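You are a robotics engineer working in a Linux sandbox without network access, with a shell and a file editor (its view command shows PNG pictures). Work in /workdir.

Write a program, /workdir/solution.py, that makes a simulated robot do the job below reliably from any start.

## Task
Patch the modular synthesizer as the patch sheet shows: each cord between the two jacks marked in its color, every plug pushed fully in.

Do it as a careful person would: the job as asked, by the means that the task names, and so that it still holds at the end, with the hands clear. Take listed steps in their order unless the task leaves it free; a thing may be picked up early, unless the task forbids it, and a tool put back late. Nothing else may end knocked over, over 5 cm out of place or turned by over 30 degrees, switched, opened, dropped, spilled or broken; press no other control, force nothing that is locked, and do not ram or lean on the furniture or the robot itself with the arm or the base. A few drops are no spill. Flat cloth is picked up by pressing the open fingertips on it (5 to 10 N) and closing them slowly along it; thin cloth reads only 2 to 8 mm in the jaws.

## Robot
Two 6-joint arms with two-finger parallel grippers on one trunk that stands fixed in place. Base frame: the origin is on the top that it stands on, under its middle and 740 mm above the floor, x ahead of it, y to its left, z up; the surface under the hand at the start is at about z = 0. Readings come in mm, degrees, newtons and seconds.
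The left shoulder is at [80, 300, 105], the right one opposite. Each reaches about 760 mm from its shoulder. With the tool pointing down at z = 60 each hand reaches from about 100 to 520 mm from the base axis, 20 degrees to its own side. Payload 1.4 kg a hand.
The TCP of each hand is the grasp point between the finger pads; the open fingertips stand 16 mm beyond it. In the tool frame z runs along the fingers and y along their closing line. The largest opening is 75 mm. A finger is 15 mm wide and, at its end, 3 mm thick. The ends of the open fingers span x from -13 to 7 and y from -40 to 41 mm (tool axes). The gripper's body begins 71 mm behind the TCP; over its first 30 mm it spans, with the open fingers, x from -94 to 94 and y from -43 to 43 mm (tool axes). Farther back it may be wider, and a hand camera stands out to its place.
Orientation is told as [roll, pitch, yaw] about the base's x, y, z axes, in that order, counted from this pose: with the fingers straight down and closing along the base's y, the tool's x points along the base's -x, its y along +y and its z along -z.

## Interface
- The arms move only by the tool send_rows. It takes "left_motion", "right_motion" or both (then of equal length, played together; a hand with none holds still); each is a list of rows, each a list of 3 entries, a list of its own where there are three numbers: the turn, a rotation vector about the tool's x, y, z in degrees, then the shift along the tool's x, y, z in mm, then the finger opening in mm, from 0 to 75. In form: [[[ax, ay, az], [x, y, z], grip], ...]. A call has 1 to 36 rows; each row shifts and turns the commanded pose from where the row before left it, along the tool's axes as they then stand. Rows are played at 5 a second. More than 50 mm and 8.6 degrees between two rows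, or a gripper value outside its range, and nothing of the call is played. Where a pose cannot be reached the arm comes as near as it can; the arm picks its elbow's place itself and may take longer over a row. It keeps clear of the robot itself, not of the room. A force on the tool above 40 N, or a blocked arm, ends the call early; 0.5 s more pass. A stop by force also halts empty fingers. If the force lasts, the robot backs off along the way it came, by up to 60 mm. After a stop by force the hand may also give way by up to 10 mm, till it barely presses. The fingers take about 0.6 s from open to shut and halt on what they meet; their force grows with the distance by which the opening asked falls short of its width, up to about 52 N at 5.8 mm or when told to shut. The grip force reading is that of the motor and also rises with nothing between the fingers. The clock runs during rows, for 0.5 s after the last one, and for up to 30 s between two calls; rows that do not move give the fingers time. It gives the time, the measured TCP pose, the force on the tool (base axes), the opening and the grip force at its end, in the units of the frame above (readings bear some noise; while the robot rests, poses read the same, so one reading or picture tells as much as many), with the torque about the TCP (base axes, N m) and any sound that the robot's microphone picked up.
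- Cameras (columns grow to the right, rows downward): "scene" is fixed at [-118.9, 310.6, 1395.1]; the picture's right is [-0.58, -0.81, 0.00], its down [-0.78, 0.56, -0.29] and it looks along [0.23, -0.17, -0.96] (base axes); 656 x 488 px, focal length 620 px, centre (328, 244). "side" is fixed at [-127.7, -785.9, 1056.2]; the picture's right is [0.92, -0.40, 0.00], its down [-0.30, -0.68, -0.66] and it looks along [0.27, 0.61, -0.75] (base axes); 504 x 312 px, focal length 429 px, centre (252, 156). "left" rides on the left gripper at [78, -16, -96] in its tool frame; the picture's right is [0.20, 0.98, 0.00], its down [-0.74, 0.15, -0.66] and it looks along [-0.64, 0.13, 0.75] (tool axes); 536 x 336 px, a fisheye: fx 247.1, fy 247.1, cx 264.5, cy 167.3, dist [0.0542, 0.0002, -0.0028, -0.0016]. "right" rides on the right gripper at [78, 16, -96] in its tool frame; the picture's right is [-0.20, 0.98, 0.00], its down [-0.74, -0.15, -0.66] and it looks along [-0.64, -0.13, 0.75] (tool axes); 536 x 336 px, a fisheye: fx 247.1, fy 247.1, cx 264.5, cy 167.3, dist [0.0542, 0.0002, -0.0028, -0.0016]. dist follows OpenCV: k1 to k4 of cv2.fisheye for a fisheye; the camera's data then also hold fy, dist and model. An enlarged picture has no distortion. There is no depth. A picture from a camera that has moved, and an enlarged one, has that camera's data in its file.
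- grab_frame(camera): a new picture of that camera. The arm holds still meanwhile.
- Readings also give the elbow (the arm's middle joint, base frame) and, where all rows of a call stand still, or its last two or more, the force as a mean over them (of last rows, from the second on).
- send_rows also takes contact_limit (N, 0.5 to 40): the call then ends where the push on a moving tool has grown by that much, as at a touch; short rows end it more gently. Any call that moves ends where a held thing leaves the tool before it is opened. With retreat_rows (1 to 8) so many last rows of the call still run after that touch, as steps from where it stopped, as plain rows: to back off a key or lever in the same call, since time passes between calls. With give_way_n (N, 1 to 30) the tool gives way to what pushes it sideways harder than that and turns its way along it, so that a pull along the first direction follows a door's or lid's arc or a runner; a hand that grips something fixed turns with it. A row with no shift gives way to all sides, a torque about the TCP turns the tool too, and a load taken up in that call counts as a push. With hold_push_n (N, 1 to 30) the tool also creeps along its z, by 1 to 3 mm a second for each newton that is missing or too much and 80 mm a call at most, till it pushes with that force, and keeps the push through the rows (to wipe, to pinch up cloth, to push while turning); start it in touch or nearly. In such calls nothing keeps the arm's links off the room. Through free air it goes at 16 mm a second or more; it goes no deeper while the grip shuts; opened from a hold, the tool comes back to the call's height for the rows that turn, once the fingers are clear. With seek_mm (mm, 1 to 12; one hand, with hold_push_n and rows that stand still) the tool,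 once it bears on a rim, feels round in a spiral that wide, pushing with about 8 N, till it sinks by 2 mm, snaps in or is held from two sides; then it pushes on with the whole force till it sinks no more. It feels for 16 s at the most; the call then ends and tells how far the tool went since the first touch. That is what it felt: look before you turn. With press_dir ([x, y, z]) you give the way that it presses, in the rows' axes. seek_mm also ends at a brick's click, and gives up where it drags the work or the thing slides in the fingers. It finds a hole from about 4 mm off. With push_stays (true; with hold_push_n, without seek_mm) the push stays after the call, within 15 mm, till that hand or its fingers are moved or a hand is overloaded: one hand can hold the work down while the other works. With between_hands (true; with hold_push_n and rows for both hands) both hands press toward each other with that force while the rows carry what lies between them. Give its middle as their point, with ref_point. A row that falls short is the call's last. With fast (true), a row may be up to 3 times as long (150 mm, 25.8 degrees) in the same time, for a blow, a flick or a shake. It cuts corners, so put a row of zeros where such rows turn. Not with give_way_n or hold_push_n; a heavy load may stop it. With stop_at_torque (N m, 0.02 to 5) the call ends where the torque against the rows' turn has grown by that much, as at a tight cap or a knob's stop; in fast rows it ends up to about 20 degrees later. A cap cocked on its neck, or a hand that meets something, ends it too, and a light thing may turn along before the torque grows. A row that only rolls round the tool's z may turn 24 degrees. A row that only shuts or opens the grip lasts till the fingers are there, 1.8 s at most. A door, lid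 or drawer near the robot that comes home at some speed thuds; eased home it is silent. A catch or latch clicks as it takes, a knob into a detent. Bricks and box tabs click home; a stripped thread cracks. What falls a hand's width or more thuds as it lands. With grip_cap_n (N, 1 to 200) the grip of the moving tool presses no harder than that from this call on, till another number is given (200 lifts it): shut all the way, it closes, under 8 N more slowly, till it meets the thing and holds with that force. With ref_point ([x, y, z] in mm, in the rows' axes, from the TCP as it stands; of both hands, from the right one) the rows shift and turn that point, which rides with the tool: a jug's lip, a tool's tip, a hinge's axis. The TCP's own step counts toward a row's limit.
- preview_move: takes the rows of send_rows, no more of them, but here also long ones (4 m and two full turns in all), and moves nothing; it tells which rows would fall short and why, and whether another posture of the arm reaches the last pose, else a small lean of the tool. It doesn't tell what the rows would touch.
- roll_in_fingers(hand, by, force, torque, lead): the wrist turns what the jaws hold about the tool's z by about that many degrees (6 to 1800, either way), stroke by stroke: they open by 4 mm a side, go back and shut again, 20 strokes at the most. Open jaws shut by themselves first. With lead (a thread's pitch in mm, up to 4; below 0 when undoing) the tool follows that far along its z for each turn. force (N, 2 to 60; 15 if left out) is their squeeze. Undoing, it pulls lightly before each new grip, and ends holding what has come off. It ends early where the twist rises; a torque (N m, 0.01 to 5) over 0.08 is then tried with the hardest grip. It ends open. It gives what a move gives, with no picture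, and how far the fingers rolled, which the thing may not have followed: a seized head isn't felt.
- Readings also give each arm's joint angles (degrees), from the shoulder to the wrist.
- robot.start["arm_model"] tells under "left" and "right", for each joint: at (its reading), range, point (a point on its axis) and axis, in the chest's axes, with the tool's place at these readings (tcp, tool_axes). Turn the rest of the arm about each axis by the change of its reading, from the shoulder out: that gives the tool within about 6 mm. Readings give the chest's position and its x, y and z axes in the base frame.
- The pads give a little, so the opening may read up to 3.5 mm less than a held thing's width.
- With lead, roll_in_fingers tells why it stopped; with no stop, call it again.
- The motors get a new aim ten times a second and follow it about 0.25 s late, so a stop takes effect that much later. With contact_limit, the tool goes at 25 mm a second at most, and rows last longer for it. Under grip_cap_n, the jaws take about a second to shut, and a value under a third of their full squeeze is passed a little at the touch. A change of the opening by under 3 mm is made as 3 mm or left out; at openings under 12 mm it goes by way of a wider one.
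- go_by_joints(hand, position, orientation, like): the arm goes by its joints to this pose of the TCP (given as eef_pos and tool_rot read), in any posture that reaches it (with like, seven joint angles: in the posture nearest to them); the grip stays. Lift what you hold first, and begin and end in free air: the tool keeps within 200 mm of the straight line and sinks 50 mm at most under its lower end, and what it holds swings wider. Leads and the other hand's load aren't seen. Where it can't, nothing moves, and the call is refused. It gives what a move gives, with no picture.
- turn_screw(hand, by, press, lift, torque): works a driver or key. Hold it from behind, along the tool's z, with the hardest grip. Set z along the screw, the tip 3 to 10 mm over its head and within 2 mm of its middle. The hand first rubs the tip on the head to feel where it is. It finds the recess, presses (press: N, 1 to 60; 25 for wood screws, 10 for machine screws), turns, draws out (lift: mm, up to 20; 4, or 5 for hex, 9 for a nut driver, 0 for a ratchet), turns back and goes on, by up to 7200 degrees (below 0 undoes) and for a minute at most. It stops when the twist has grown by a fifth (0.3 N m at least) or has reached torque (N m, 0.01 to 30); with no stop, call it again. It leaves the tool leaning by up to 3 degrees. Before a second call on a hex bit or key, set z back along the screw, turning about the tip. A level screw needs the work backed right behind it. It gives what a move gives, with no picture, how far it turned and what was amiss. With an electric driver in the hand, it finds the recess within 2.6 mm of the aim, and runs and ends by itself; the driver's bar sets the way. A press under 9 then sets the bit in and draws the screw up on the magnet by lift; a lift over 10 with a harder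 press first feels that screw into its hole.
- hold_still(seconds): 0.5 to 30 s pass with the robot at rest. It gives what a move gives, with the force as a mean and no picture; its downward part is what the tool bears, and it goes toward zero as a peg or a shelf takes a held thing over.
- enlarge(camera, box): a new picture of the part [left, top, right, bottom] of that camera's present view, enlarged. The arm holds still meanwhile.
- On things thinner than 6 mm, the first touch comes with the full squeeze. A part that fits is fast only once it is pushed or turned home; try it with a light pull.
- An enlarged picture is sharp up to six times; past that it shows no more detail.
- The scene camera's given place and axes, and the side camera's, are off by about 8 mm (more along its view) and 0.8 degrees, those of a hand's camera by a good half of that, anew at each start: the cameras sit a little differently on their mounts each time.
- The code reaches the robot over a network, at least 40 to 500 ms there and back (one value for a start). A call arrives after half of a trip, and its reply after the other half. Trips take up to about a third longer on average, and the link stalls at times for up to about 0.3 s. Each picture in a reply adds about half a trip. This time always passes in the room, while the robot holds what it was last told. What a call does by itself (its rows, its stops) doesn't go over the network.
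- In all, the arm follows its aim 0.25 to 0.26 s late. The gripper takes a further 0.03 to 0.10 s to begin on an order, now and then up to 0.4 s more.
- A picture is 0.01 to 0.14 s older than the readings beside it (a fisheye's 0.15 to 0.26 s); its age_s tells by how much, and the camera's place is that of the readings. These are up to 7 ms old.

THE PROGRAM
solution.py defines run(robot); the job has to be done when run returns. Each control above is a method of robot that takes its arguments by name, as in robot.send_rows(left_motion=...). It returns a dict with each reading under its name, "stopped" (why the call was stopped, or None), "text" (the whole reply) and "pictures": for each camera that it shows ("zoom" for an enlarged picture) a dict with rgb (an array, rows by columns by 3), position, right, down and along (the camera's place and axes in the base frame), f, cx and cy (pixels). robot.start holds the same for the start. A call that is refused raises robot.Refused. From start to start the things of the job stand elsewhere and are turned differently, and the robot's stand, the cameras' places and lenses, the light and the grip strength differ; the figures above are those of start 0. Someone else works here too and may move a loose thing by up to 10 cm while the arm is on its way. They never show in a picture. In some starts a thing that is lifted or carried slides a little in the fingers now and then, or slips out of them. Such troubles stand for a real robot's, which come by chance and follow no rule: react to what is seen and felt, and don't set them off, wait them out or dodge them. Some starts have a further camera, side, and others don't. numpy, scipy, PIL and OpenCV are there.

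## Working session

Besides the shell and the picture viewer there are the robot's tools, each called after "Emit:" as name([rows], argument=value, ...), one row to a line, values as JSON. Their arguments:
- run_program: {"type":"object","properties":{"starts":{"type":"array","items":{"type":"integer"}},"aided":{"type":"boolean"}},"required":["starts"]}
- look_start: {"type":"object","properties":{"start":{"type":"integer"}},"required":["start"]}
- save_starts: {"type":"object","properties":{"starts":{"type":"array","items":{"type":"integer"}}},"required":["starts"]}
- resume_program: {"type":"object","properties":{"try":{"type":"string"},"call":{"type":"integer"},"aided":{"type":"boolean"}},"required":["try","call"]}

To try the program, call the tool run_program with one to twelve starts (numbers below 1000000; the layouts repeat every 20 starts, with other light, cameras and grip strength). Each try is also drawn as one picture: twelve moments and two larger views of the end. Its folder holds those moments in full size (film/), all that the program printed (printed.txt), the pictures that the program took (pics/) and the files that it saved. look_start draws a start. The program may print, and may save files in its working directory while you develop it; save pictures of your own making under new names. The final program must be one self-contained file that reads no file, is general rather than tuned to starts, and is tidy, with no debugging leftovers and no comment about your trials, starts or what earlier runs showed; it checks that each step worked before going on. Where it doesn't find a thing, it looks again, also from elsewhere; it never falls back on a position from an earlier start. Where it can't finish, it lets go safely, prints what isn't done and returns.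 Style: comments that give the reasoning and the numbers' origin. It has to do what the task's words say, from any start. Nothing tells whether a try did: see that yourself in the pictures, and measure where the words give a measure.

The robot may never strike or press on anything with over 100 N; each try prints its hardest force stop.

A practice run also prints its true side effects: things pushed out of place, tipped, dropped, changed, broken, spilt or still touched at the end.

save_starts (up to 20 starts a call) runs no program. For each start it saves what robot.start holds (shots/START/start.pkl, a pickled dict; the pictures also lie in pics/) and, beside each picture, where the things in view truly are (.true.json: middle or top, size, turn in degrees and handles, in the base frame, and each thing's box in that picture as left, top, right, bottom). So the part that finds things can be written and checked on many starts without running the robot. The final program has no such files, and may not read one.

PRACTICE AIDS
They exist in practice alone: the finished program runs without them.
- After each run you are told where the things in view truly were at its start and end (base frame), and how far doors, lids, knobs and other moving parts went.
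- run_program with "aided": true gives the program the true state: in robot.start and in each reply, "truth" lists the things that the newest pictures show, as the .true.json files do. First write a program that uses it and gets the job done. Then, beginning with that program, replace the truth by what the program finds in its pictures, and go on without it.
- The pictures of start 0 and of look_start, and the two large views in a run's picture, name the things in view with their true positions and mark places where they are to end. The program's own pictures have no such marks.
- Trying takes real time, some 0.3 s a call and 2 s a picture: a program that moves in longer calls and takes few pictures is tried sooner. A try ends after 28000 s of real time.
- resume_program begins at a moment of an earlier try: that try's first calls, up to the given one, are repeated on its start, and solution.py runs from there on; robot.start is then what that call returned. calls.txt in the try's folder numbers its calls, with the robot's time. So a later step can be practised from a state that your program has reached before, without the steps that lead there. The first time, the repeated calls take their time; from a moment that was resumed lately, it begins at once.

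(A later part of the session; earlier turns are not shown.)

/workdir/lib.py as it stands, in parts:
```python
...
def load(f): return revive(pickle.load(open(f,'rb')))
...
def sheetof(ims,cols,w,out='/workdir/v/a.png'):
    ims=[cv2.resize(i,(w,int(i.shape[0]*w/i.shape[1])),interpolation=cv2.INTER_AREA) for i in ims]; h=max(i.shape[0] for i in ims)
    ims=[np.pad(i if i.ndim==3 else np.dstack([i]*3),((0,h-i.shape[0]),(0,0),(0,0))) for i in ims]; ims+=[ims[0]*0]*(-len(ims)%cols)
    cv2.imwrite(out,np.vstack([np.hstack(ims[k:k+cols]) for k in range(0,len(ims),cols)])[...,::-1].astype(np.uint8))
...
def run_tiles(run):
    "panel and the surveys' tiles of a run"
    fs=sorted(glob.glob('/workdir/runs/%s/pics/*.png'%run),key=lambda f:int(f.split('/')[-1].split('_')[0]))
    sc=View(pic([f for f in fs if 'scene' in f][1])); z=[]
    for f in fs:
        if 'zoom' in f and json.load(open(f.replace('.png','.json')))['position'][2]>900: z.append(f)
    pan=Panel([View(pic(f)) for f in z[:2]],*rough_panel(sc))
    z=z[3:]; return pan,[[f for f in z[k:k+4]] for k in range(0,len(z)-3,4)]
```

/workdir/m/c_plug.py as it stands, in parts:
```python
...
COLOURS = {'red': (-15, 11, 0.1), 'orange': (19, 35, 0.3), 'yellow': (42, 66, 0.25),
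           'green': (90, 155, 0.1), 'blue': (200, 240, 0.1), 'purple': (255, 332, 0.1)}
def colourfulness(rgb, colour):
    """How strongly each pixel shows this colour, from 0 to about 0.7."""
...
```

Emit:
run_program(starts=[1002,1003,1004,1006,1009,1011,1012,1013,1015,1017,1018,1019])

```text
start 1002: the program ran to its end; ended at 2733 s after 1517 calls; force stops 0; side effects: none; picture: runs/041_start1002/film.png
truly, at the start (base frame, mm): red patch cord middle [319.0, -152.0, 12.0]; red patch plug middle [192.0, -127.0, 16.0], turned -92.0 degrees; red patch plug middle [190.0, -167.0, 16.0], turned -92.0 degrees; yellow patch cord middle [339.0, 418.0, 12.0]; yellow patch plug middle [212.0, 442.0, 16.0], turned -92.0 degrees; yellow patch plug middle [211.0, 402.0, 16.0], turned -92.0 degrees; blue patch cord middle [345.0, 578.0, 12.0]; blue patch plug middle [218.0, 602.0, 16.0], turned -92.0 degrees; blue patch plug middle [216.0, 562.0, 16.0], turned -92.0 degrees; green patch cord middle [342.0, 498.0, 12.0]; green patch plug middle [215.0, 522.0, 16.0], turned -92.0 degrees; green patch plug middle [213.0, 482.0, 16.0], turned -92.0 degrees; orange patch cord middle [316.0, -232.0, 12.0]; orange patch plug middle [189.0, -207.0, 16.0], turned -92.0 degrees; orange patch plug middle [188.0, -247.0, 16.0], turned -92.0 degrees; purple patch cord middle [322.0, -72.0, 12.0]
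truly, at the end (base frame, mm): red patch cord middle [287.0, 295.0, 87.0]; red patch plug middle [212.0, 332.0, 67.0], turned -128.0 degrees; red patch plug middle [255.0, 242.0, 67.0], turned 33.0 degrees; yellow patch cord middle [282.0, 206.0, 94.0]; yellow patch plug middle [252.0, 154.0, 67.0], turned -124.0 degrees; yellow patch plug middle [211.0, 287.0, 67.0], turned -150.0 degrees; blue patch cord middle [289.0, 155.0, 126.0]; blue patch plug middle [249.0, 66.0, 67.0], turned -101.0 degrees; blue patch plug middle [209.0, 244.0, 67.0], turned -30.0 degrees; green patch cord middle [288.0, 92.0, 95.0]; green patch plug middle [247.0, 22.0, 67.0], turned -133.0 degrees; green patch plug middle [206.0, 156.0, 67.0], turned -75.0 degrees; orange patch cord middle [283.0, 189.0, 102.0]; orange patch plug middle [205.0, 112.0, 67.0], turned -69.0 degrees; orange patch plug middle [254.0, 198.0, 67.0], turned -100.0 degrees; purple patch cord middle [261.0, 146.0, 114.0]
All cords are patched and all plugs are home.

start 1003: the program ran to its end; ended at 2391 s after 1479 calls; force stops 0; side effects: none; picture: runs/041_start1003/film.png
truly, at the start (base frame, mm): red patch cord middle [384.0, -195.0, 12.0]; red patch plug middle [256.0, -175.0, 16.0], turned -90.0 degrees; red patch plug middle [256.0, -215.0, 16.0], turned -90.0 degrees; yellow patch cord middle [384.0, 375.0, 12.0]; yellow patch plug middle [256.0, 395.0, 16.0], turned -90.0 degrees; yellow patch plug middle [256.0, 355.0, 16.0], turned -90.0 degrees; blue patch cord middle [384.0, 535.0, 12.0]; blue patch plug middle [256.0, 555.0, 16.0], turned -90.0 degrees; blue patch plug middle [256.0, 515.0, 16.0], turned -90.0 degrees; green patch cord middle [384.0, 455.0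, 12.0]; green patch plug middle [256.0, 475.0, 16.0], turned -90.0 degrees; green patch plug middle [256.0, 435.0, 16.0], turned -90.0 degrees; orange patch cord middle [384.0, -275.0, 12.0]; orange patch plug middle [256.0, -255.0, 16.0], turned -90.0 degrees; orange patch plug middle [256.0, -295.0, 16.0], turned -90.0 degrees; purple patch cord middle [384.0, -115.0, 12.0]
truly, at the end (base frame, mm): red patch cord middle [342.0, 270.0, 106.0]; red patch plug middle [260.0, 284.0, 67.0], turned -46.0 degrees; red patch plug middle [307.0, 196.0, 67.0], turned -62.0 degrees; yellow patch cord middle [335.0, 161.0, 101.0]; yellow patch plug middle [306.0, 108.0, 67.0], turned -156.0 degrees; yellow patch plug middle [260.0, 240.0, 67.0], turned -88.0 degrees; blue patch cord middle [331.0, 124.0, 126.0]; blue patch plug middle [306.0, 21.0, 67.0], turned -69.0 degrees; blue patch plug middle [260.0, 196.0, 67.0], turned -78.0 degrees; green patch cord middle [314.0, 43.0, 91.0]; green patch plug middle [306.0, -24.0, 67.0], turned -132.0 degrees; green patch plug middle [260.0, 108.0, 67.0], turned -116.0 degrees; orange patch cord middle [336.0, 142.0, 103.0]; orange patch plug middle [260.0, 65.0, 67.0], turned -61.0 degrees; orange patch plug middle [306.0, 152.0, 67.0], turned -54.0 degrees; purple patch cord middle [324.0, 85.0, 122.0]
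Trying again: the left arm stopped (stopped in row 4 (left hand): the held thing left the tool; the commanded pose is now the measured one).
Trying again: no jack is within reach.
Trying again: the plug is not home in front jack 4.
All cords are patched and all plugs are home.

start 1004: the program ran to its end; ended at 2122 s after 1310 calls; force stops 1, the hardest at 40 N; side effects: none; picture: runs/041_start1004/film.png
truly, at the start (base frame, mm): red patch cord middle [370.0, -244.0, 12.0]; red patch plug middle [243.0, -221.0, 16.0], turned -91.0 degrees; red patch plug middle [242.0, -261.0, 16.0], turned -91.0 degrees; yellow patch cord middle [384.0, 326.0, 12.0]; yellow patch plug middle [257.0, 349.0, 16.0], turned -91.0 degrees; yellow patch plug middle [256.0, 309.0, 16.0], turned -91.0 degrees; blue patch cord middle [388.0, 486.0, 12.0]; blue patch plug middle [260.0, 509.0, 16.0], turned -91.0 degrees; blue patch plug middle [259.0, 469.0, 16.0], turned -91.0 degrees; green patch cord middle [386.0, 406.0, 12.0]; green patch plug middle [259.0, 429.0, 16.0], turned -91.0 degrees; green patch plug middle [258.0, 389.0, 16.0], turned -91.0 degrees; orange patch cord middle [368.0, -324.0, 12.0]; orange patch plug middle [241.0, -301.0, 16.0], turned -91.0 degrees; orange patch plug middle [240.0, -341.0, 16.0], turned -91.0 degrees; purple patch cord middle [372.0, -164.0, 12.0]
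truly, at the end (base frame, mm): red patch cord middle [333.0, 219.0, 93.0]; red patch plug middle [258.0, 238.0, 67.0], turned -86.0 degrees; red patch plug middle [302.0, 149.0, 67.0], turned -55.0 degrees; yellow patch cord middle [329.0, 118.0, 100.0]; yellow patch plug middle [300.0, 61.0, 67.0], turned -97.0 degrees; yellow patch plug middle [257.0, 194.0, 67.0], turned -112.0 degrees; blue patch cord middle [330.0, 66.0, 131.0]; blue patch plug middle [297.0, -27.0, 67.0], turned -41.0 degrees; blue patch plug middle [256.0, 150.0, 67.0], turned -105.0 degrees; green patch cord middle [302.0, -12.0, 96.0]; green patch plug middle [296.0, -71.0, 67.0], turned -104.0 degrees; green patch plug middle [254.0, 62.0, 67.0], turned -110.0 degrees; orange patch cord middle [337.0, 67.0, 102.0]; orange patch plug middle [253.0, 18.0, 67.0], turned -83.0 degrees; orange patch plug middle [301.0, 105.0, 67.0], turned -24.0 degrees; purple patch cord middle [312.0, 47.0, 121.0]
All cords are patched and all plugs are home.

start 1006: the program ran to its end; ended at 1948 s after 1291 calls; force stops 0; side effects: none; picture: runs/041_start1006/film.png
truly, at the start (base frame, mm): red patch cord middle [363.0, -241.0, 12.0]; red patch plug middle [235.0, -220.0, 16.0], turned -90.0 degrees; red patch plug middle [235.0, -260.0, 16.0], turned -90.0 degrees; yellow patch cord middle [366.0, 329.0, 12.0]; yellow patch plug middle [238.0, 350.0, 16.0], turned -90.0 degrees; yellow patch plug middle [238.0, 310.0, 16.0], turned -90.0 degrees; blue patch cord middle [367.0, 489.0, 12.0]; blue patch plug middle [239.0, 510.0, 16.0], turned -90.0 degrees; blue patch plug middle [239.0, 470.0, 16.0], turned -90.0 degrees; green patch cord middle [366.0, 410.0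, 12.0]; green patch plug middle [238.0, 430.0, 16.0], turned -90.0 degrees; green patch plug middle [238.0, 390.0, 16.0], turned -90.0 degrees; orange patch cord middle [363.0, -321.0, 12.0]; orange patch plug middle [235.0, -300.0, 16.0], turned -90.0 degrees; orange patch plug middle [235.0, -340.0, 16.0], turned -90.0 degrees; purple patch cord middle [364.0, -161.0, 12.0]
truly, at the end (base frame, mm): red patch cord middle [266.0, 193.0, 87.0]; red patch plug middle [242.0, 239.0, 67.0], turned -31.0 degrees; red patch plug middle [287.0, 151.0, 67.0], turned 9.0 degrees; yellow patch cord middle [319.0, 142.0, 119.0]; yellow patch plug middle [287.0, 63.0, 67.0], turned -125.0 degrees; yellow patch plug middle [241.0, 195.0, 67.0], turned -72.0 degrees; blue patch cord middle [316.0, 71.0, 121.0]; blue patch plug middle [286.0, -25.0, 67.0], turned -98.0 degrees; blue patch plug middle [241.0, 151.0, 67.0], turned -106.0 degrees; green patch cord middle [288.0, -2.0, 91.0]; green patch plug middle [286.0, -69.0, 67.0], turned -134.0 degrees; green patch plug middle [241.0, 63.0, 67.0], turned -118.0 degrees; orange patch cord middle [320.0, 90.0, 101.0]; orange patch plug middle [241.0, 19.0, 67.0], turned -72.0 degrees; orange patch plug middle [287.0, 107.0, 67.0], turned -78.0 degrees; purple patch cord middle [301.0, 47.0, 128.0]
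All cords are patched and all plugs are home.

start 1009: the program ran to its end; ended at 2555 s after 1353 calls; force stops 0; side effects: none; picture: runs/041_start1009/film.png
truly, at the start (base frame, mm): red patch cord middle [360.0, -198.0, 12.0]; red patch plug middle [233.0, -173.0, 16.0], turned -92.0 degrees; red patch plug middle [231.0, -213.0, 16.0], turned -92.0 degrees; yellow patch cord middle [383.0, 372.0, 12.0]; yellow patch plug middle [255.0, 396.0, 16.0], turned -92.0 degrees; yellow patch plug middle [254.0, 357.0, 16.0], turned -92.0 degrees; blue patch cord middle [389.0, 531.0, 12.0]; blue patch plug middle [262.0, 556.0, 16.0], turned -92.0 degrees; blue patch plug middle [260.0, 516.0, 16.0], turned -92.0 degrees; green patch cord middle [386.0, 452.0, 12.0]; green patch plug middle [258.0, 476.0, 16.0], turned -92.0 degrees; green patch plug middle [257.0, 437.0, 16.0], turned -92.0 degrees; orange patch cord middle [357.0, -278.0, 12.0]; orange patch plug middle [230.0, -253.0, 16.0], turned -92.0 degrees; orange patch plug middle [228.0, -293.0, 16.0], turned -92.0 degrees; purple patch cord middle [363.0, -118.0, 12.0]
truly, at the end (base frame, mm): red patch cord middle [292.0, 246.0, 87.0]; red patch plug middle [298.0, 196.0, 67.0], turned -83.0 degrees; red patch plug middle [255.0, 286.0, 67.0], turned 6.0 degrees; yellow patch cord middle [325.0, 157.0, 103.0]; yellow patch plug middle [294.0, 108.0, 67.0], turned -127.0 degrees; yellow patch plug middle [254.0, 241.0, 67.0], turned -95.0 degrees; blue patch cord middle [322.0, 122.0, 128.0]; blue patch plug middle [291.0, 20.0, 67.0], turned -102.0 degrees; blue patch plug middle [252.0, 197.0, 67.0], turned -80.0 degrees; green patch cord middle [285.0, 43.0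, 87.0]; green patch plug middle [289.0, -24.0, 67.0], turned -136.0 degrees; green patch plug middle [248.0, 110.0, 67.0], turned -111.0 degrees; orange patch cord middle [322.0, 148.0, 109.0]; orange patch plug middle [247.0, 66.0, 67.0], turned -73.0 degrees; orange patch plug middle [296.0, 152.0, 67.0], turned -75.0 degrees; purple patch cord middle [309.0, 85.0, 131.0]
All cords are patched and all plugs are home.

start 1011: the program ran to its end; ended at 2120 s after 1334 calls; force stops 1, the hardest at 40 N; side effects: none; picture: runs/041_start1011/film.png
truly, at the start (base frame, mm): red patch cord middle [384.0, -95.0, 12.0]; red patch plug middle [256.0, -75.0, 16.0], turned -90.0 degrees; red patch plug middle [256.0, -115.0, 16.0], turned -90.0 degrees; yellow patch cord middle [384.0, 475.0, 12.0]; yellow patch plug middle [256.0, 495.0, 16.0], turned -90.0 degrees; yellow patch plug middle [256.0, 455.0, 16.0], turned -90.0 degrees; blue patch cord middle [384.0, 635.0, 12.0]; blue patch plug middle [256.0, 655.0, 16.0], turned -90.0 degrees; blue patch plug middle [256.0, 615.0, 16.0], turned -90.0 degrees; green patch cord middle [384.0, 555.0, 12.0]; green patch plug middle [256.0, 575.0, 16.0], turned -90.0 degrees; green patch plug middle [256.0, 535.0, 16.0], turned -90.0 degrees; orange patch cord middle [384.0, -175.0, 12.0]; orange patch plug middle [256.0, -155.0, 16.0], turned -90.0 degrees; orange patch plug middle [256.0, -195.0, 16.0], turned -90.0 degrees; purple patch cord middle [384.0, -15.0, 12.0]
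truly, at the end (base frame, mm): red patch cord middle [335.0, 371.0, 95.0]; red patch plug middle [306.0, 296.0, 67.0], turned -77.0 degrees; red patch plug middle [259.0, 384.0, 67.0], turned -69.0 degrees; yellow patch cord middle [333.0, 264.0, 88.0]; yellow patch plug middle [306.0, 208.0, 67.0], turned -112.0 degrees; yellow patch plug middle [260.0, 340.0, 67.0], turned -164.0 degrees; blue patch cord middle [333.0, 213.0, 112.0]; blue patch plug middle [306.0, 120.0, 67.0], turned -129.0 degrees; blue patch plug middle [260.0, 296.0, 67.0], turned -162.0 degrees; green patch cord middle [319.0, 143.0, 99.0]; green patch plug middle [306.0, 76.0, 67.0], turned -132.0 degrees; green patch plug middle [260.0, 208.0, 67.0], turned -77.0 degrees; orange patch cord middle [338.0, 239.0, 99.0]; orange patch plug middle [260.0, 164.0, 67.0], turned -38.0 degrees; orange patch plug middle [306.0, 252.0, 67.0], turned 45.0 degrees; purple patch cord middle [313.0, 211.0, 133.0]
All cords are patched and all plugs are home.

start 1012: the program ran to its end; ended at 1868 s after 1164 calls; force stops 0; side effects: none; picture: runs/041_start1012/film.png
truly, at the start (base frame, mm): red patch cord middle [367.0, -253.0, 12.0]; red patch plug middle [239.0, -229.0, 16.0], turned -92.0 degrees; red patch plug middle [238.0, -269.0, 16.0], turned -92.0 degrees; yellow patch cord middle [382.0, 317.0, 12.0]; yellow patch plug middle [255.0, 341.0, 16.0], turned -92.0 degrees; yellow patch plug middle [253.0, 301.0, 16.0], turned -92.0 degrees; blue patch cord middle [386.0, 477.0, 12.0]; blue patch plug middle [259.0, 501.0, 16.0], turned -92.0 degrees; blue patch plug middle [258.0, 461.0, 16.0], turned -92.0 degrees; green patch cord middle [384.0, 397.0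, 12.0]; green patch plug middle [257.0, 421.0, 16.0], turned -92.0 degrees; green patch plug middle [256.0, 381.0, 16.0], turned -92.0 degrees; orange patch cord middle [364.0, -333.0, 12.0]; orange patch plug middle [237.0, -309.0, 16.0], turned -92.0 degrees; orange patch plug middle [236.0, -349.0, 16.0], turned -92.0 degrees; purple patch cord middle [369.0, -173.0, 12.0]
truly, at the end (base frame, mm): red patch cord middle [315.0, 194.0, 89.0]; red patch plug middle [256.0, 229.0, 67.0], turned -59.0 degrees; red patch plug middle [300.0, 140.0, 67.0], turned 7.0 degrees; yellow patch cord middle [329.0, 105.0, 103.0]; yellow patch plug middle [297.0, 52.0, 67.0], turned -98.0 degrees; yellow patch plug middle [255.0, 185.0, 67.0], turned -87.0 degrees; blue patch cord middle [323.0, 65.0, 128.0]; blue patch plug middle [295.0, -36.0, 67.0], turned -132.0 degrees; blue patch plug middle [254.0, 141.0, 67.0], turned -78.0 degrees; green patch cord middle [297.0, -14.0, 93.0]; green patch plug middle [294.0, -80.0, 67.0], turned -145.0 degrees; green patch plug middle [251.0, 54.0, 67.0], turned -92.0 degrees; orange patch cord middle [328.0, 83.0, 105.0]; orange patch plug middle [250.0, 10.0, 67.0], turned -45.0 degrees; orange patch plug middle [298.0, 96.0, 67.0], turned -72.0 degrees; purple patch cord middle [310.0, 33.0, 132.0]
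All cords are patched and all plugs are home.

start 1013: the program ran to its end; ended at 2013 s after 1193 calls; force stops 0; side effects: none; picture: runs/041_start1013/film.png
truly, at the start (base frame, mm): red patch cord middle [371.0, -244.0, 12.0]; red patch plug middle [243.0, -227.0, 16.0], turned -89.0 degrees; red patch plug middle [244.0, -267.0, 16.0], turned -89.0 degrees; yellow patch cord middle [357.0, 326.0, 12.0]; yellow patch plug middle [228.0, 343.0, 16.0], turned -89.0 degrees; yellow patch plug middle [229.0, 303.0, 16.0], turned -89.0 degrees; blue patch cord middle [353.0, 486.0, 12.0]; blue patch plug middle [224.0, 503.0, 16.0], turned -89.0 degrees; blue patch plug middle [225.0, 463.0, 16.0], turned -89.0 degrees; green patch cord middle [355.0, 407.0, 12.0]; green patch plug middle [226.0, 423.0, 16.0], turned -89.0 degrees; green patch plug middle [227.0, 383.0, 16.0], turned -89.0 degrees; orange patch cord middle [373.0, -323.0, 12.0]; orange patch plug middle [245.0, -307.0, 16.0], turned -89.0 degrees; orange patch plug middle [246.0, -347.0, 16.0], turned -89.0 degrees; purple patch cord middle [369.0, -163.0, 12.0]
truly, at the end (base frame, mm): red patch cord middle [309.0, 195.0, 93.0]; red patch plug middle [236.0, 232.0, 67.0], turned -87.0 degrees; red patch plug middle [284.0, 146.0, 67.0], turned 2.0 degrees; yellow patch cord middle [318.0, 130.0, 104.0]; yellow patch plug middle [286.0, 58.0, 67.0], turned -95.0 degrees; yellow patch plug middle [237.0, 188.0, 67.0], turned -78.0 degrees; blue patch cord middle [313.0, 73.0, 125.0]; blue patch plug middle [288.0, -30.0, 67.0], turned -98.0 degrees; blue patch plug middle [238.0, 144.0, 67.0], turned -89.0 degrees; green patch cord middle [289.0, -13.0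, 94.0]; green patch plug middle [289.0, -74.0, 67.0], turned -111.0 degrees; green patch plug middle [240.0, 56.0, 67.0], turned -107.0 degrees; orange patch cord middle [327.0, 49.0, 109.0]; orange patch plug middle [241.0, 12.0, 67.0], turned -110.0 degrees; orange patch plug middle [285.0, 101.0, 67.0], turned -99.0 degrees; purple patch cord middle [301.0, 38.0, 132.0]
All cords are patched and all plugs are home.

start 1015: the program ran to its end; ended at 2990 s after 1754 calls; force stops 0; side effects: none; picture: runs/041_start1015/film.png
truly, at the start (base frame, mm): red patch cord middle [373.0, -97.0, 12.0]; red patch plug middle [245.0, -77.0, 16.0], turned -90.0 degrees; red patch plug middle [245.0, -117.0, 16.0], turned -90.0 degrees; yellow patch cord middle [371.0, 473.0, 12.0]; yellow patch plug middle [243.0, 493.0, 16.0], turned -90.0 degrees; yellow patch plug middle [243.0, 453.0, 16.0], turned -90.0 degrees; blue patch cord middle [370.0, 633.0, 12.0]; blue patch plug middle [242.0, 653.0, 16.0], turned -90.0 degrees; blue patch plug middle [242.0, 613.0, 16.0], turned -90.0 degrees; green patch cord middle [371.0, 553.0, 12.0]; green patch plug middle [242.0, 573.0, 16.0], turned -90.0 degrees; green patch plug middle [243.0, 533.0, 16.0], turned -90.0 degrees; orange patch cord middle [373.0, -177.0, 12.0]; orange patch plug middle [245.0, -157.0, 16.0], turned -90.0 degrees; orange patch plug middle [245.0, -197.0, 16.0], turned -90.0 degrees; purple patch cord middle [373.0, -17.0, 12.0]
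truly, at the end (base frame, mm): red patch cord middle [315.0, 372.0, 101.0]; red patch plug middle [293.0, 294.0, 67.0], turned -72.0 degrees; red patch plug middle [247.0, 381.0, 67.0], turned -110.0 degrees; yellow patch cord middle [321.0, 285.0, 102.0]; yellow patch plug middle [294.0, 206.0, 67.0], turned -124.0 degrees; yellow patch plug middle [247.0, 337.0, 67.0], turned -19.0 degrees; blue patch cord middle [269.0, 192.0, 99.0]; blue patch plug middle [247.0, 293.0, 67.0], turned 105.0 degrees; blue patch plug middle [294.0, 118.0, 67.0], turned -68.0 degrees; green patch cord middle [297.0, 141.0, 86.0]; green patch plug middle [294.0, 74.0, 67.0], turned -103.0 degrees; green patch plug middle [247.0, 206.0, 67.0], turned -87.0 degrees; orange patch cord middle [319.0, 251.0, 97.0]; orange patch plug middle [248.0, 162.0, 67.0], turned -22.0 degrees; orange patch plug middle [293.0, 250.0, 67.0], turned -18.0 degrees; purple patch cord middle [305.0, 201.0, 104.0]
Trying again: no jack is within reach.
Trying again: the left arm stopped (stopped in row 5 (left hand): the held thing left the tool; the commanded pose is now the measured one).
Trying again: the blue plug cannot be taken like this.
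Trying again: the left arm stopped (fell short).
Trying again: the plug is not home in back jack 7.
Trying again: the blue plug was not taken as it should be.
All cords are patched and all plugs are home.

start 1017: the program ran to its end; ended at 2179 s after 1436 calls; force stops 0; side effects: none; picture: runs/041_start1017/film.png
truly, at the start (base frame, mm): red patch cord middle [356.0, -251.0, 12.0]; red patch plug middle [228.0, -227.0, 16.0], turned -92.0 degrees; red patch plug middle [227.0, -267.0, 16.0], turned -92.0 degrees; yellow patch cord middle [373.0, 319.0, 12.0]; yellow patch plug middle [246.0, 343.0, 16.0], turned -92.0 degrees; yellow patch plug middle [244.0, 303.0, 16.0], turned -92.0 degrees; blue patch cord middle [378.0, 479.0, 12.0]; blue patch plug middle [251.0, 503.0, 16.0], turned -92.0 degrees; blue patch plug middle [249.0, 463.0, 16.0], turned -92.0 degrees; green patch cord middle [376.0, 399.0, 12.0]; green patch plug middle [248.0, 423.0, 16.0], turned -92.0 degrees; green patch plug middle [247.0, 383.0, 16.0], turned -92.0 degrees; orange patch cord middle [353.0, -330.0, 12.0]; orange patch plug middle [226.0, -307.0, 16.0], turned -92.0 degrees; orange patch plug middle [224.0, -347.0, 16.0], turned -92.0 degrees; purple patch cord middle [358.0, -171.0, 12.0]
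truly, at the end (base frame, mm): red patch cord middle [311.0, 204.0, 92.0]; red patch plug middle [247.0, 232.0, 67.0], turned -66.0 degrees; red patch plug middle [290.0, 143.0, 67.0], turned 8.0 degrees; yellow patch cord middle [320.0, 105.0, 104.0]; yellow patch plug middle [287.0, 55.0, 67.0], turned -98.0 degrees; yellow patch plug middle [245.0, 188.0, 67.0], turned -74.0 degrees; blue patch cord middle [315.0, 70.0, 125.0]; blue patch plug middle [284.0, -33.0, 67.0], turned -101.0 degrees; blue patch plug middle [244.0, 144.0, 67.0], turned -84.0 degrees; green patch cord middle [313.0, -6.0, 101.0]; green patch plug middle [283.0, -77.0, 67.0], turned -71.0 degrees; green patch plug middle [241.0, 56.0, 67.0], turned -85.0 degrees; orange patch cord middle [317.0, 89.0, 103.0]; orange patch plug middle [240.0, 12.0, 67.0], turned -36.0 degrees; orange patch plug middle [288.0, 99.0, 67.0], turned -43.0 degrees; purple patch cord middle [301.0, 34.0, 133.0]
All cords are patched and all plugs are home.

start 1018: the program ran to its end; ended at 2132 s after 1326 calls; force stops 0; side effects: none; picture: runs/041_start1018/film.png
truly, at the start (base frame, mm): red patch cord middle [365.0, -144.0, 12.0]; red patch plug middle [237.0, -123.0, 16.0], turned -90.0 degrees; red patch plug middle [237.0, -162.0, 16.0], turned -90.0 degrees; yellow patch cord middle [370.0, 426.0, 12.0]; yellow patch plug middle [242.0, 447.0, 16.0], turned -90.0 degrees; yellow patch plug middle [242.0, 407.0, 16.0], turned -90.0 degrees; blue patch cord middle [371.0, 586.0, 12.0]; blue patch plug middle [243.0, 607.0, 16.0], turned -90.0 degrees; blue patch plug middle [243.0, 567.0, 16.0], turned -90.0 degrees; green patch cord middle [371.0, 507.0, 12.0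]; green patch plug middle [243.0, 527.0, 16.0], turned -90.0 degrees; green patch plug middle [242.0, 487.0, 16.0], turned -90.0 degrees; orange patch cord middle [364.0, -224.0, 12.0]; orange patch plug middle [236.0, -203.0, 16.0], turned -90.0 degrees; orange patch plug middle [236.0, -243.0, 16.0], turned -90.0 degrees; purple patch cord middle [366.0, -64.0, 12.0]
truly, at the end (base frame, mm): red patch cord middle [315.0, 324.0, 98.0]; red patch plug middle [290.0, 248.0, 67.0], turned -59.0 degrees; red patch plug middle [245.0, 336.0, 67.0], turned -104.0 degrees; yellow patch cord middle [320.0, 208.0, 94.0]; yellow patch plug middle [290.0, 160.0, 67.0], turned -123.0 degrees; yellow patch plug middle [245.0, 292.0, 67.0], turned -149.0 degrees; blue patch cord middle [319.0, 169.0, 125.0]; blue patch plug middle [289.0, 72.0, 67.0], turned -131.0 degrees; blue patch plug middle [244.0, 248.0, 67.0], turned -83.0 degrees; green patch cord middle [289.0, 88.0, 93.0]; green patch plug middle [289.0, 28.0, 67.0], turned -102.0 degrees; green patch plug middle [244.0, 160.0, 67.0], turned -122.0 degrees; orange patch cord middle [321.0, 194.0, 100.0]; orange patch plug middle [243.0, 117.0, 67.0], turned -62.0 degrees; orange patch plug middle [290.0, 204.0, 67.0], turned -52.0 degrees; purple patch cord middle [306.0, 132.0, 131.0]
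All cords are patched and all plugs are home.

start 1019: the program ran to its end; ended at 2639 s after 1363 calls; force stops 1, the hardest at 40 N; side effects: none; picture: runs/041_start1019/film.png
truly, at the start (base frame, mm): red patch cord middle [377.0, -191.0, 12.0]; red patch plug middle [249.0, -173.0, 16.0], turned -89.0 degrees; red patch plug middle [250.0, -213.0, 16.0], turned -89.0 degrees; yellow patch cord middle [366.0, 379.0, 12.0]; yellow patch plug middle [237.0, 397.0, 16.0], turned -89.0 degrees; yellow patch plug middle [238.0, 357.0, 16.0], turned -89.0 degrees; blue patch cord middle [363.0, 539.0, 12.0]; blue patch plug middle [234.0, 557.0, 16.0], turned -89.0 degrees; blue patch plug middle [235.0, 517.0, 16.0], turned -89.0 degrees; green patch cord middle [364.0, 460.0, 12.0]; green patch plug middle [236.0, 477.0, 16.0], turned -89.0 degrees; green patch plug middle [237.0, 437.0, 16.0], turned -89.0 degrees; orange patch cord middle [379.0, -270.0, 12.0]; orange patch plug middle [250.0, -253.0, 16.0], turned -89.0 degrees; orange patch plug middle [251.0, -293.0, 16.0], turned -89.0 degrees; purple patch cord middle [376.0, -111.0, 12.0]
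truly, at the end (base frame, mm): red patch cord middle [291.0, 244.0, 92.0]; red patch plug middle [244.0, 286.0, 67.0], turned -34.0 degrees; red patch plug middle [291.0, 199.0, 67.0], turned -39.0 degrees; yellow patch cord middle [321.0, 188.0, 121.0]; yellow patch plug middle [293.0, 111.0, 67.0], turned -91.0 degrees; yellow patch plug middle [245.0, 242.0, 67.0], turned -72.0 degrees; blue patch cord middle [318.0, 124.0, 126.0]; blue patch plug middle [295.0, 23.0, 67.0], turned -69.0 degrees; blue patch plug middle [245.0, 198.0, 67.0], turned -101.0 degrees; green patch cord middle [299.0, 41.0, 96.0]; green patch plug middle [296.0, -21.0, 67.0], turned -130.0 degrees; green patch plug middle [247.0, 110.0, 67.0], turned -97.0 degrees; orange patch cord middle [320.0, 147.0, 105.0]; orange patch plug middle [248.0, 66.0, 67.0], turned -90.0 degrees; orange patch plug middle [292.0, 155.0, 67.0], turned -11.0 degrees; purple patch cord middle [309.0, 87.0, 132.0]
Trying again: the plug is not home in back jack 4.
All cords are patched and all plugs are home.
```

```bash
cd /workdir && cat > t4.py <<'EOF'
from lib import *
run=sys.argv[1]; ims=[]; tops=[]
for d in sorted(glob.glob('runs/%s_start*'%run)):
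    fs=sorted(glob.glob(d+'/pics/*zoom*.png'),key=lambda f:int(f.split('/')[-1].split('_')[0]))
    hand=[]; scene=[]
    for f in fs[::-1]:
        j=json.load(open(f.replace('.png','.json')))
        if j['position'][2]>900:
            scene.append(f)
            if len(scene)==5: break
        elif not scene: hand.append(f)
    sel=[]
    for f in hand[::-1]:
        im=cv2.imread(f)[...,::-1].copy(); h,w=im.shape[:2]
        c=im[int(.42*h):int(.62*h),int(.42*w):int(.58*w)]
        t=[colourfulness(c,k).mean() for k in COLOURS]
        sel.append((t[-1]-max(t[:-1]),im))
    best=sorted(sorted(range(len(sel)),key=lambda k:-sel[k][0])[:2])
    for k in best:
        im=sel[k][1]; cv2.putText(im,d.split('start')[1],(8,40),0,1.3,(255,255,0),3); ims.append(im)
    im=cv2.imread(scene[4])[...,::-1].copy(); cv2.putText(im,d.split('start')[1],(8,30),0,1,(255,0,0),2); tops.append(im)
sheetof(ims,8,240); sheetof(tops,4,480,'/workdir/v/b.png')
EOF
python3 t4.py 041
```

```text
(no output)
```

View /workdir/v/a.png

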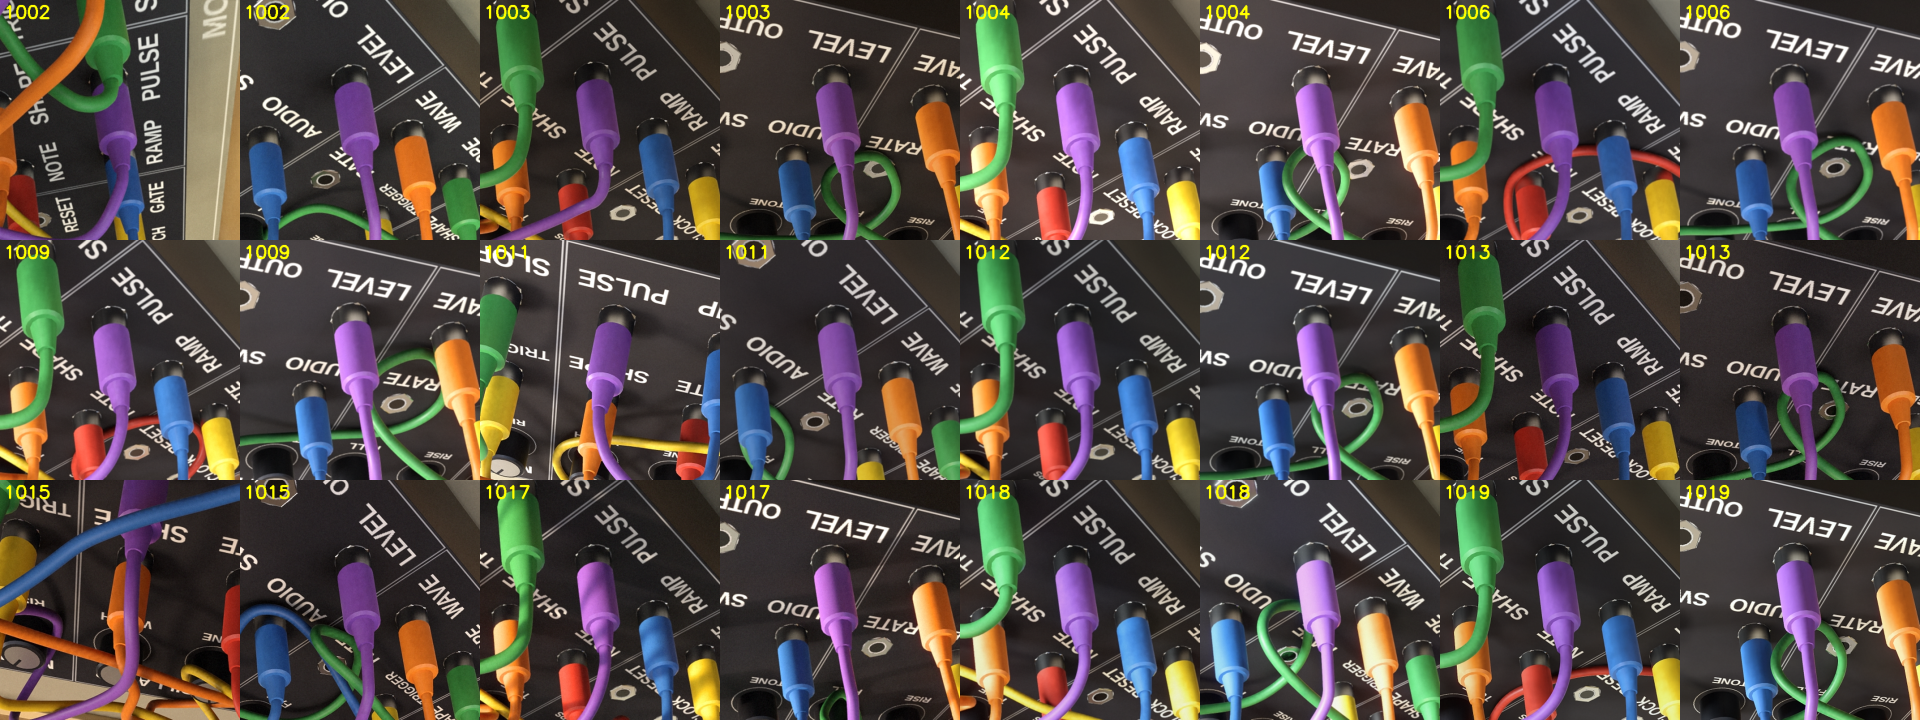

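View /workdir/v/b.png

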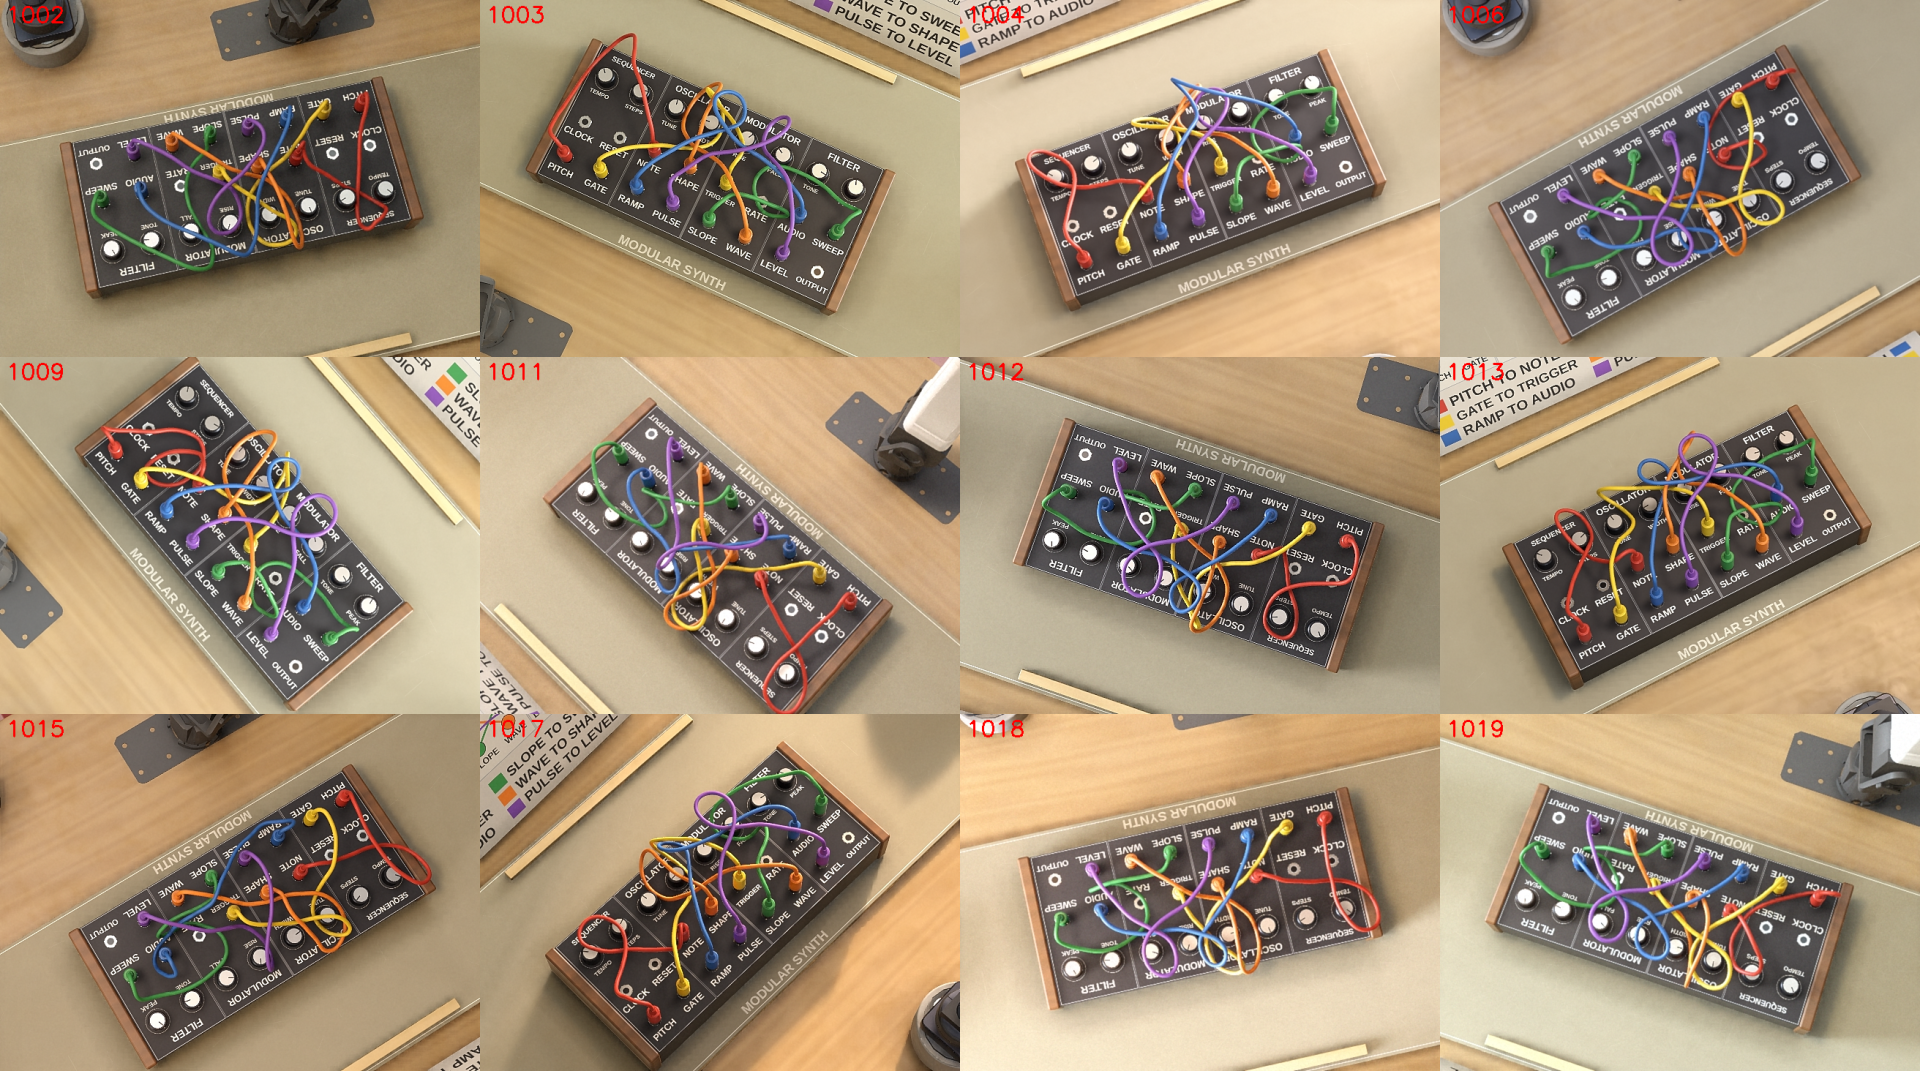

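View /workdir/runs/041_start1015/film.png

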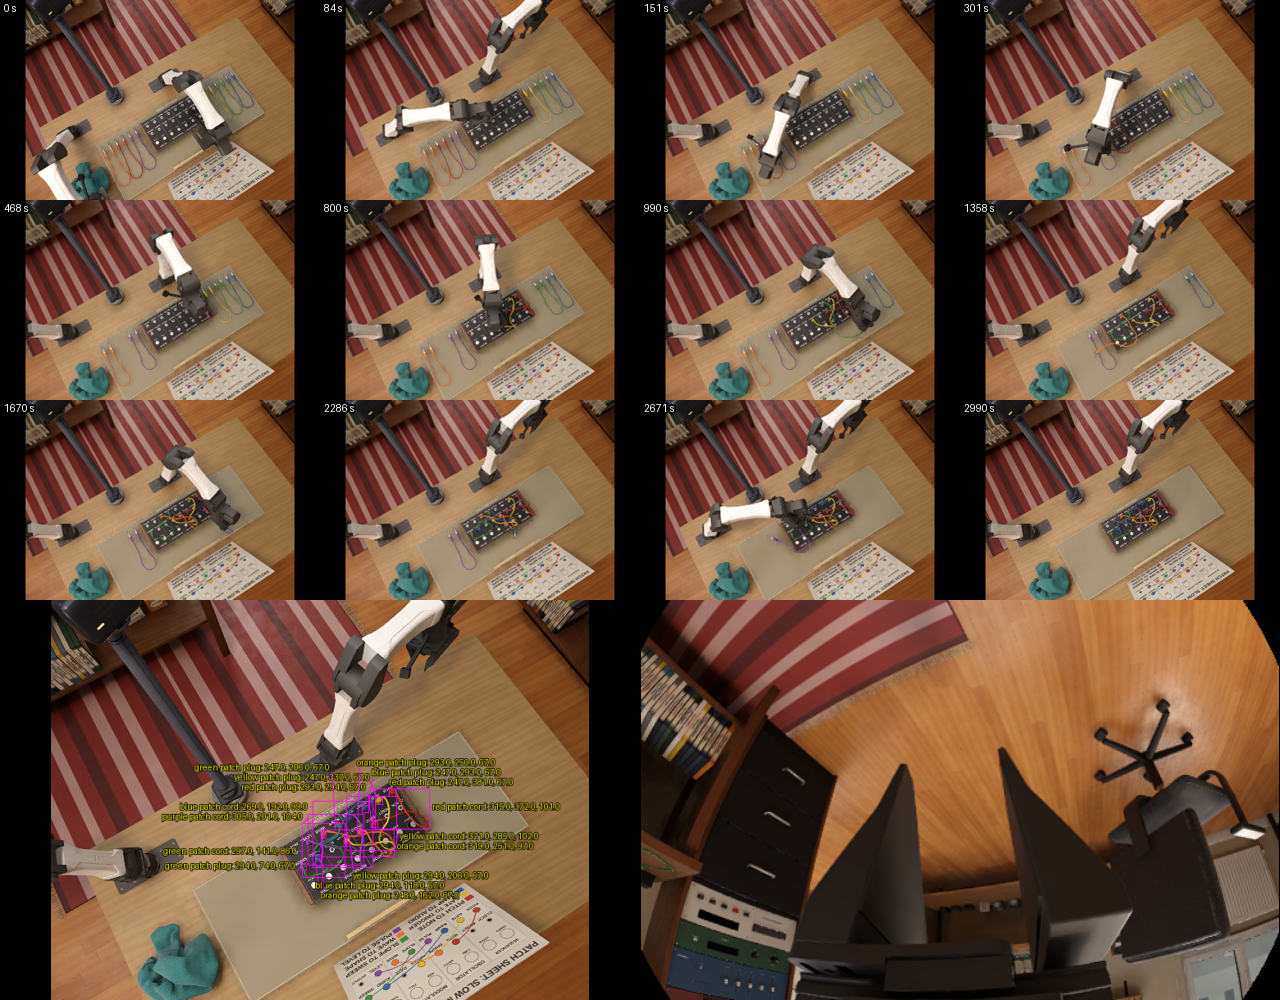

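```bash
cd /workdir && cat > t5.py <<'EOF'
from lib import *
ims=[]
for d in sys.argv[1:]:
    fs=sorted(glob.glob('runs/'+d+'/pics/*zoom*.png'),key=lambda f:int(f.split('/')[-1].split('_')[0]))
    hand=[]
    for f in fs[::-1]:
        if json.load(open(f.replace('.png','.json')))['position'][2]>900: break
        hand.append(f)
    for f in hand[::-1][2:8]:
        im=cv2.imread(f)[...,::-1].copy(); cv2.putText(im,d[9:]+' '+f.split('/')[-1][:4],(8,40),0,1.1,(255,255,0),3); ims.append(im)
sheetof(ims,6,320)
EOF
python3 t5.py 041_start1002 041_start1015
```

```text
(no output)
```

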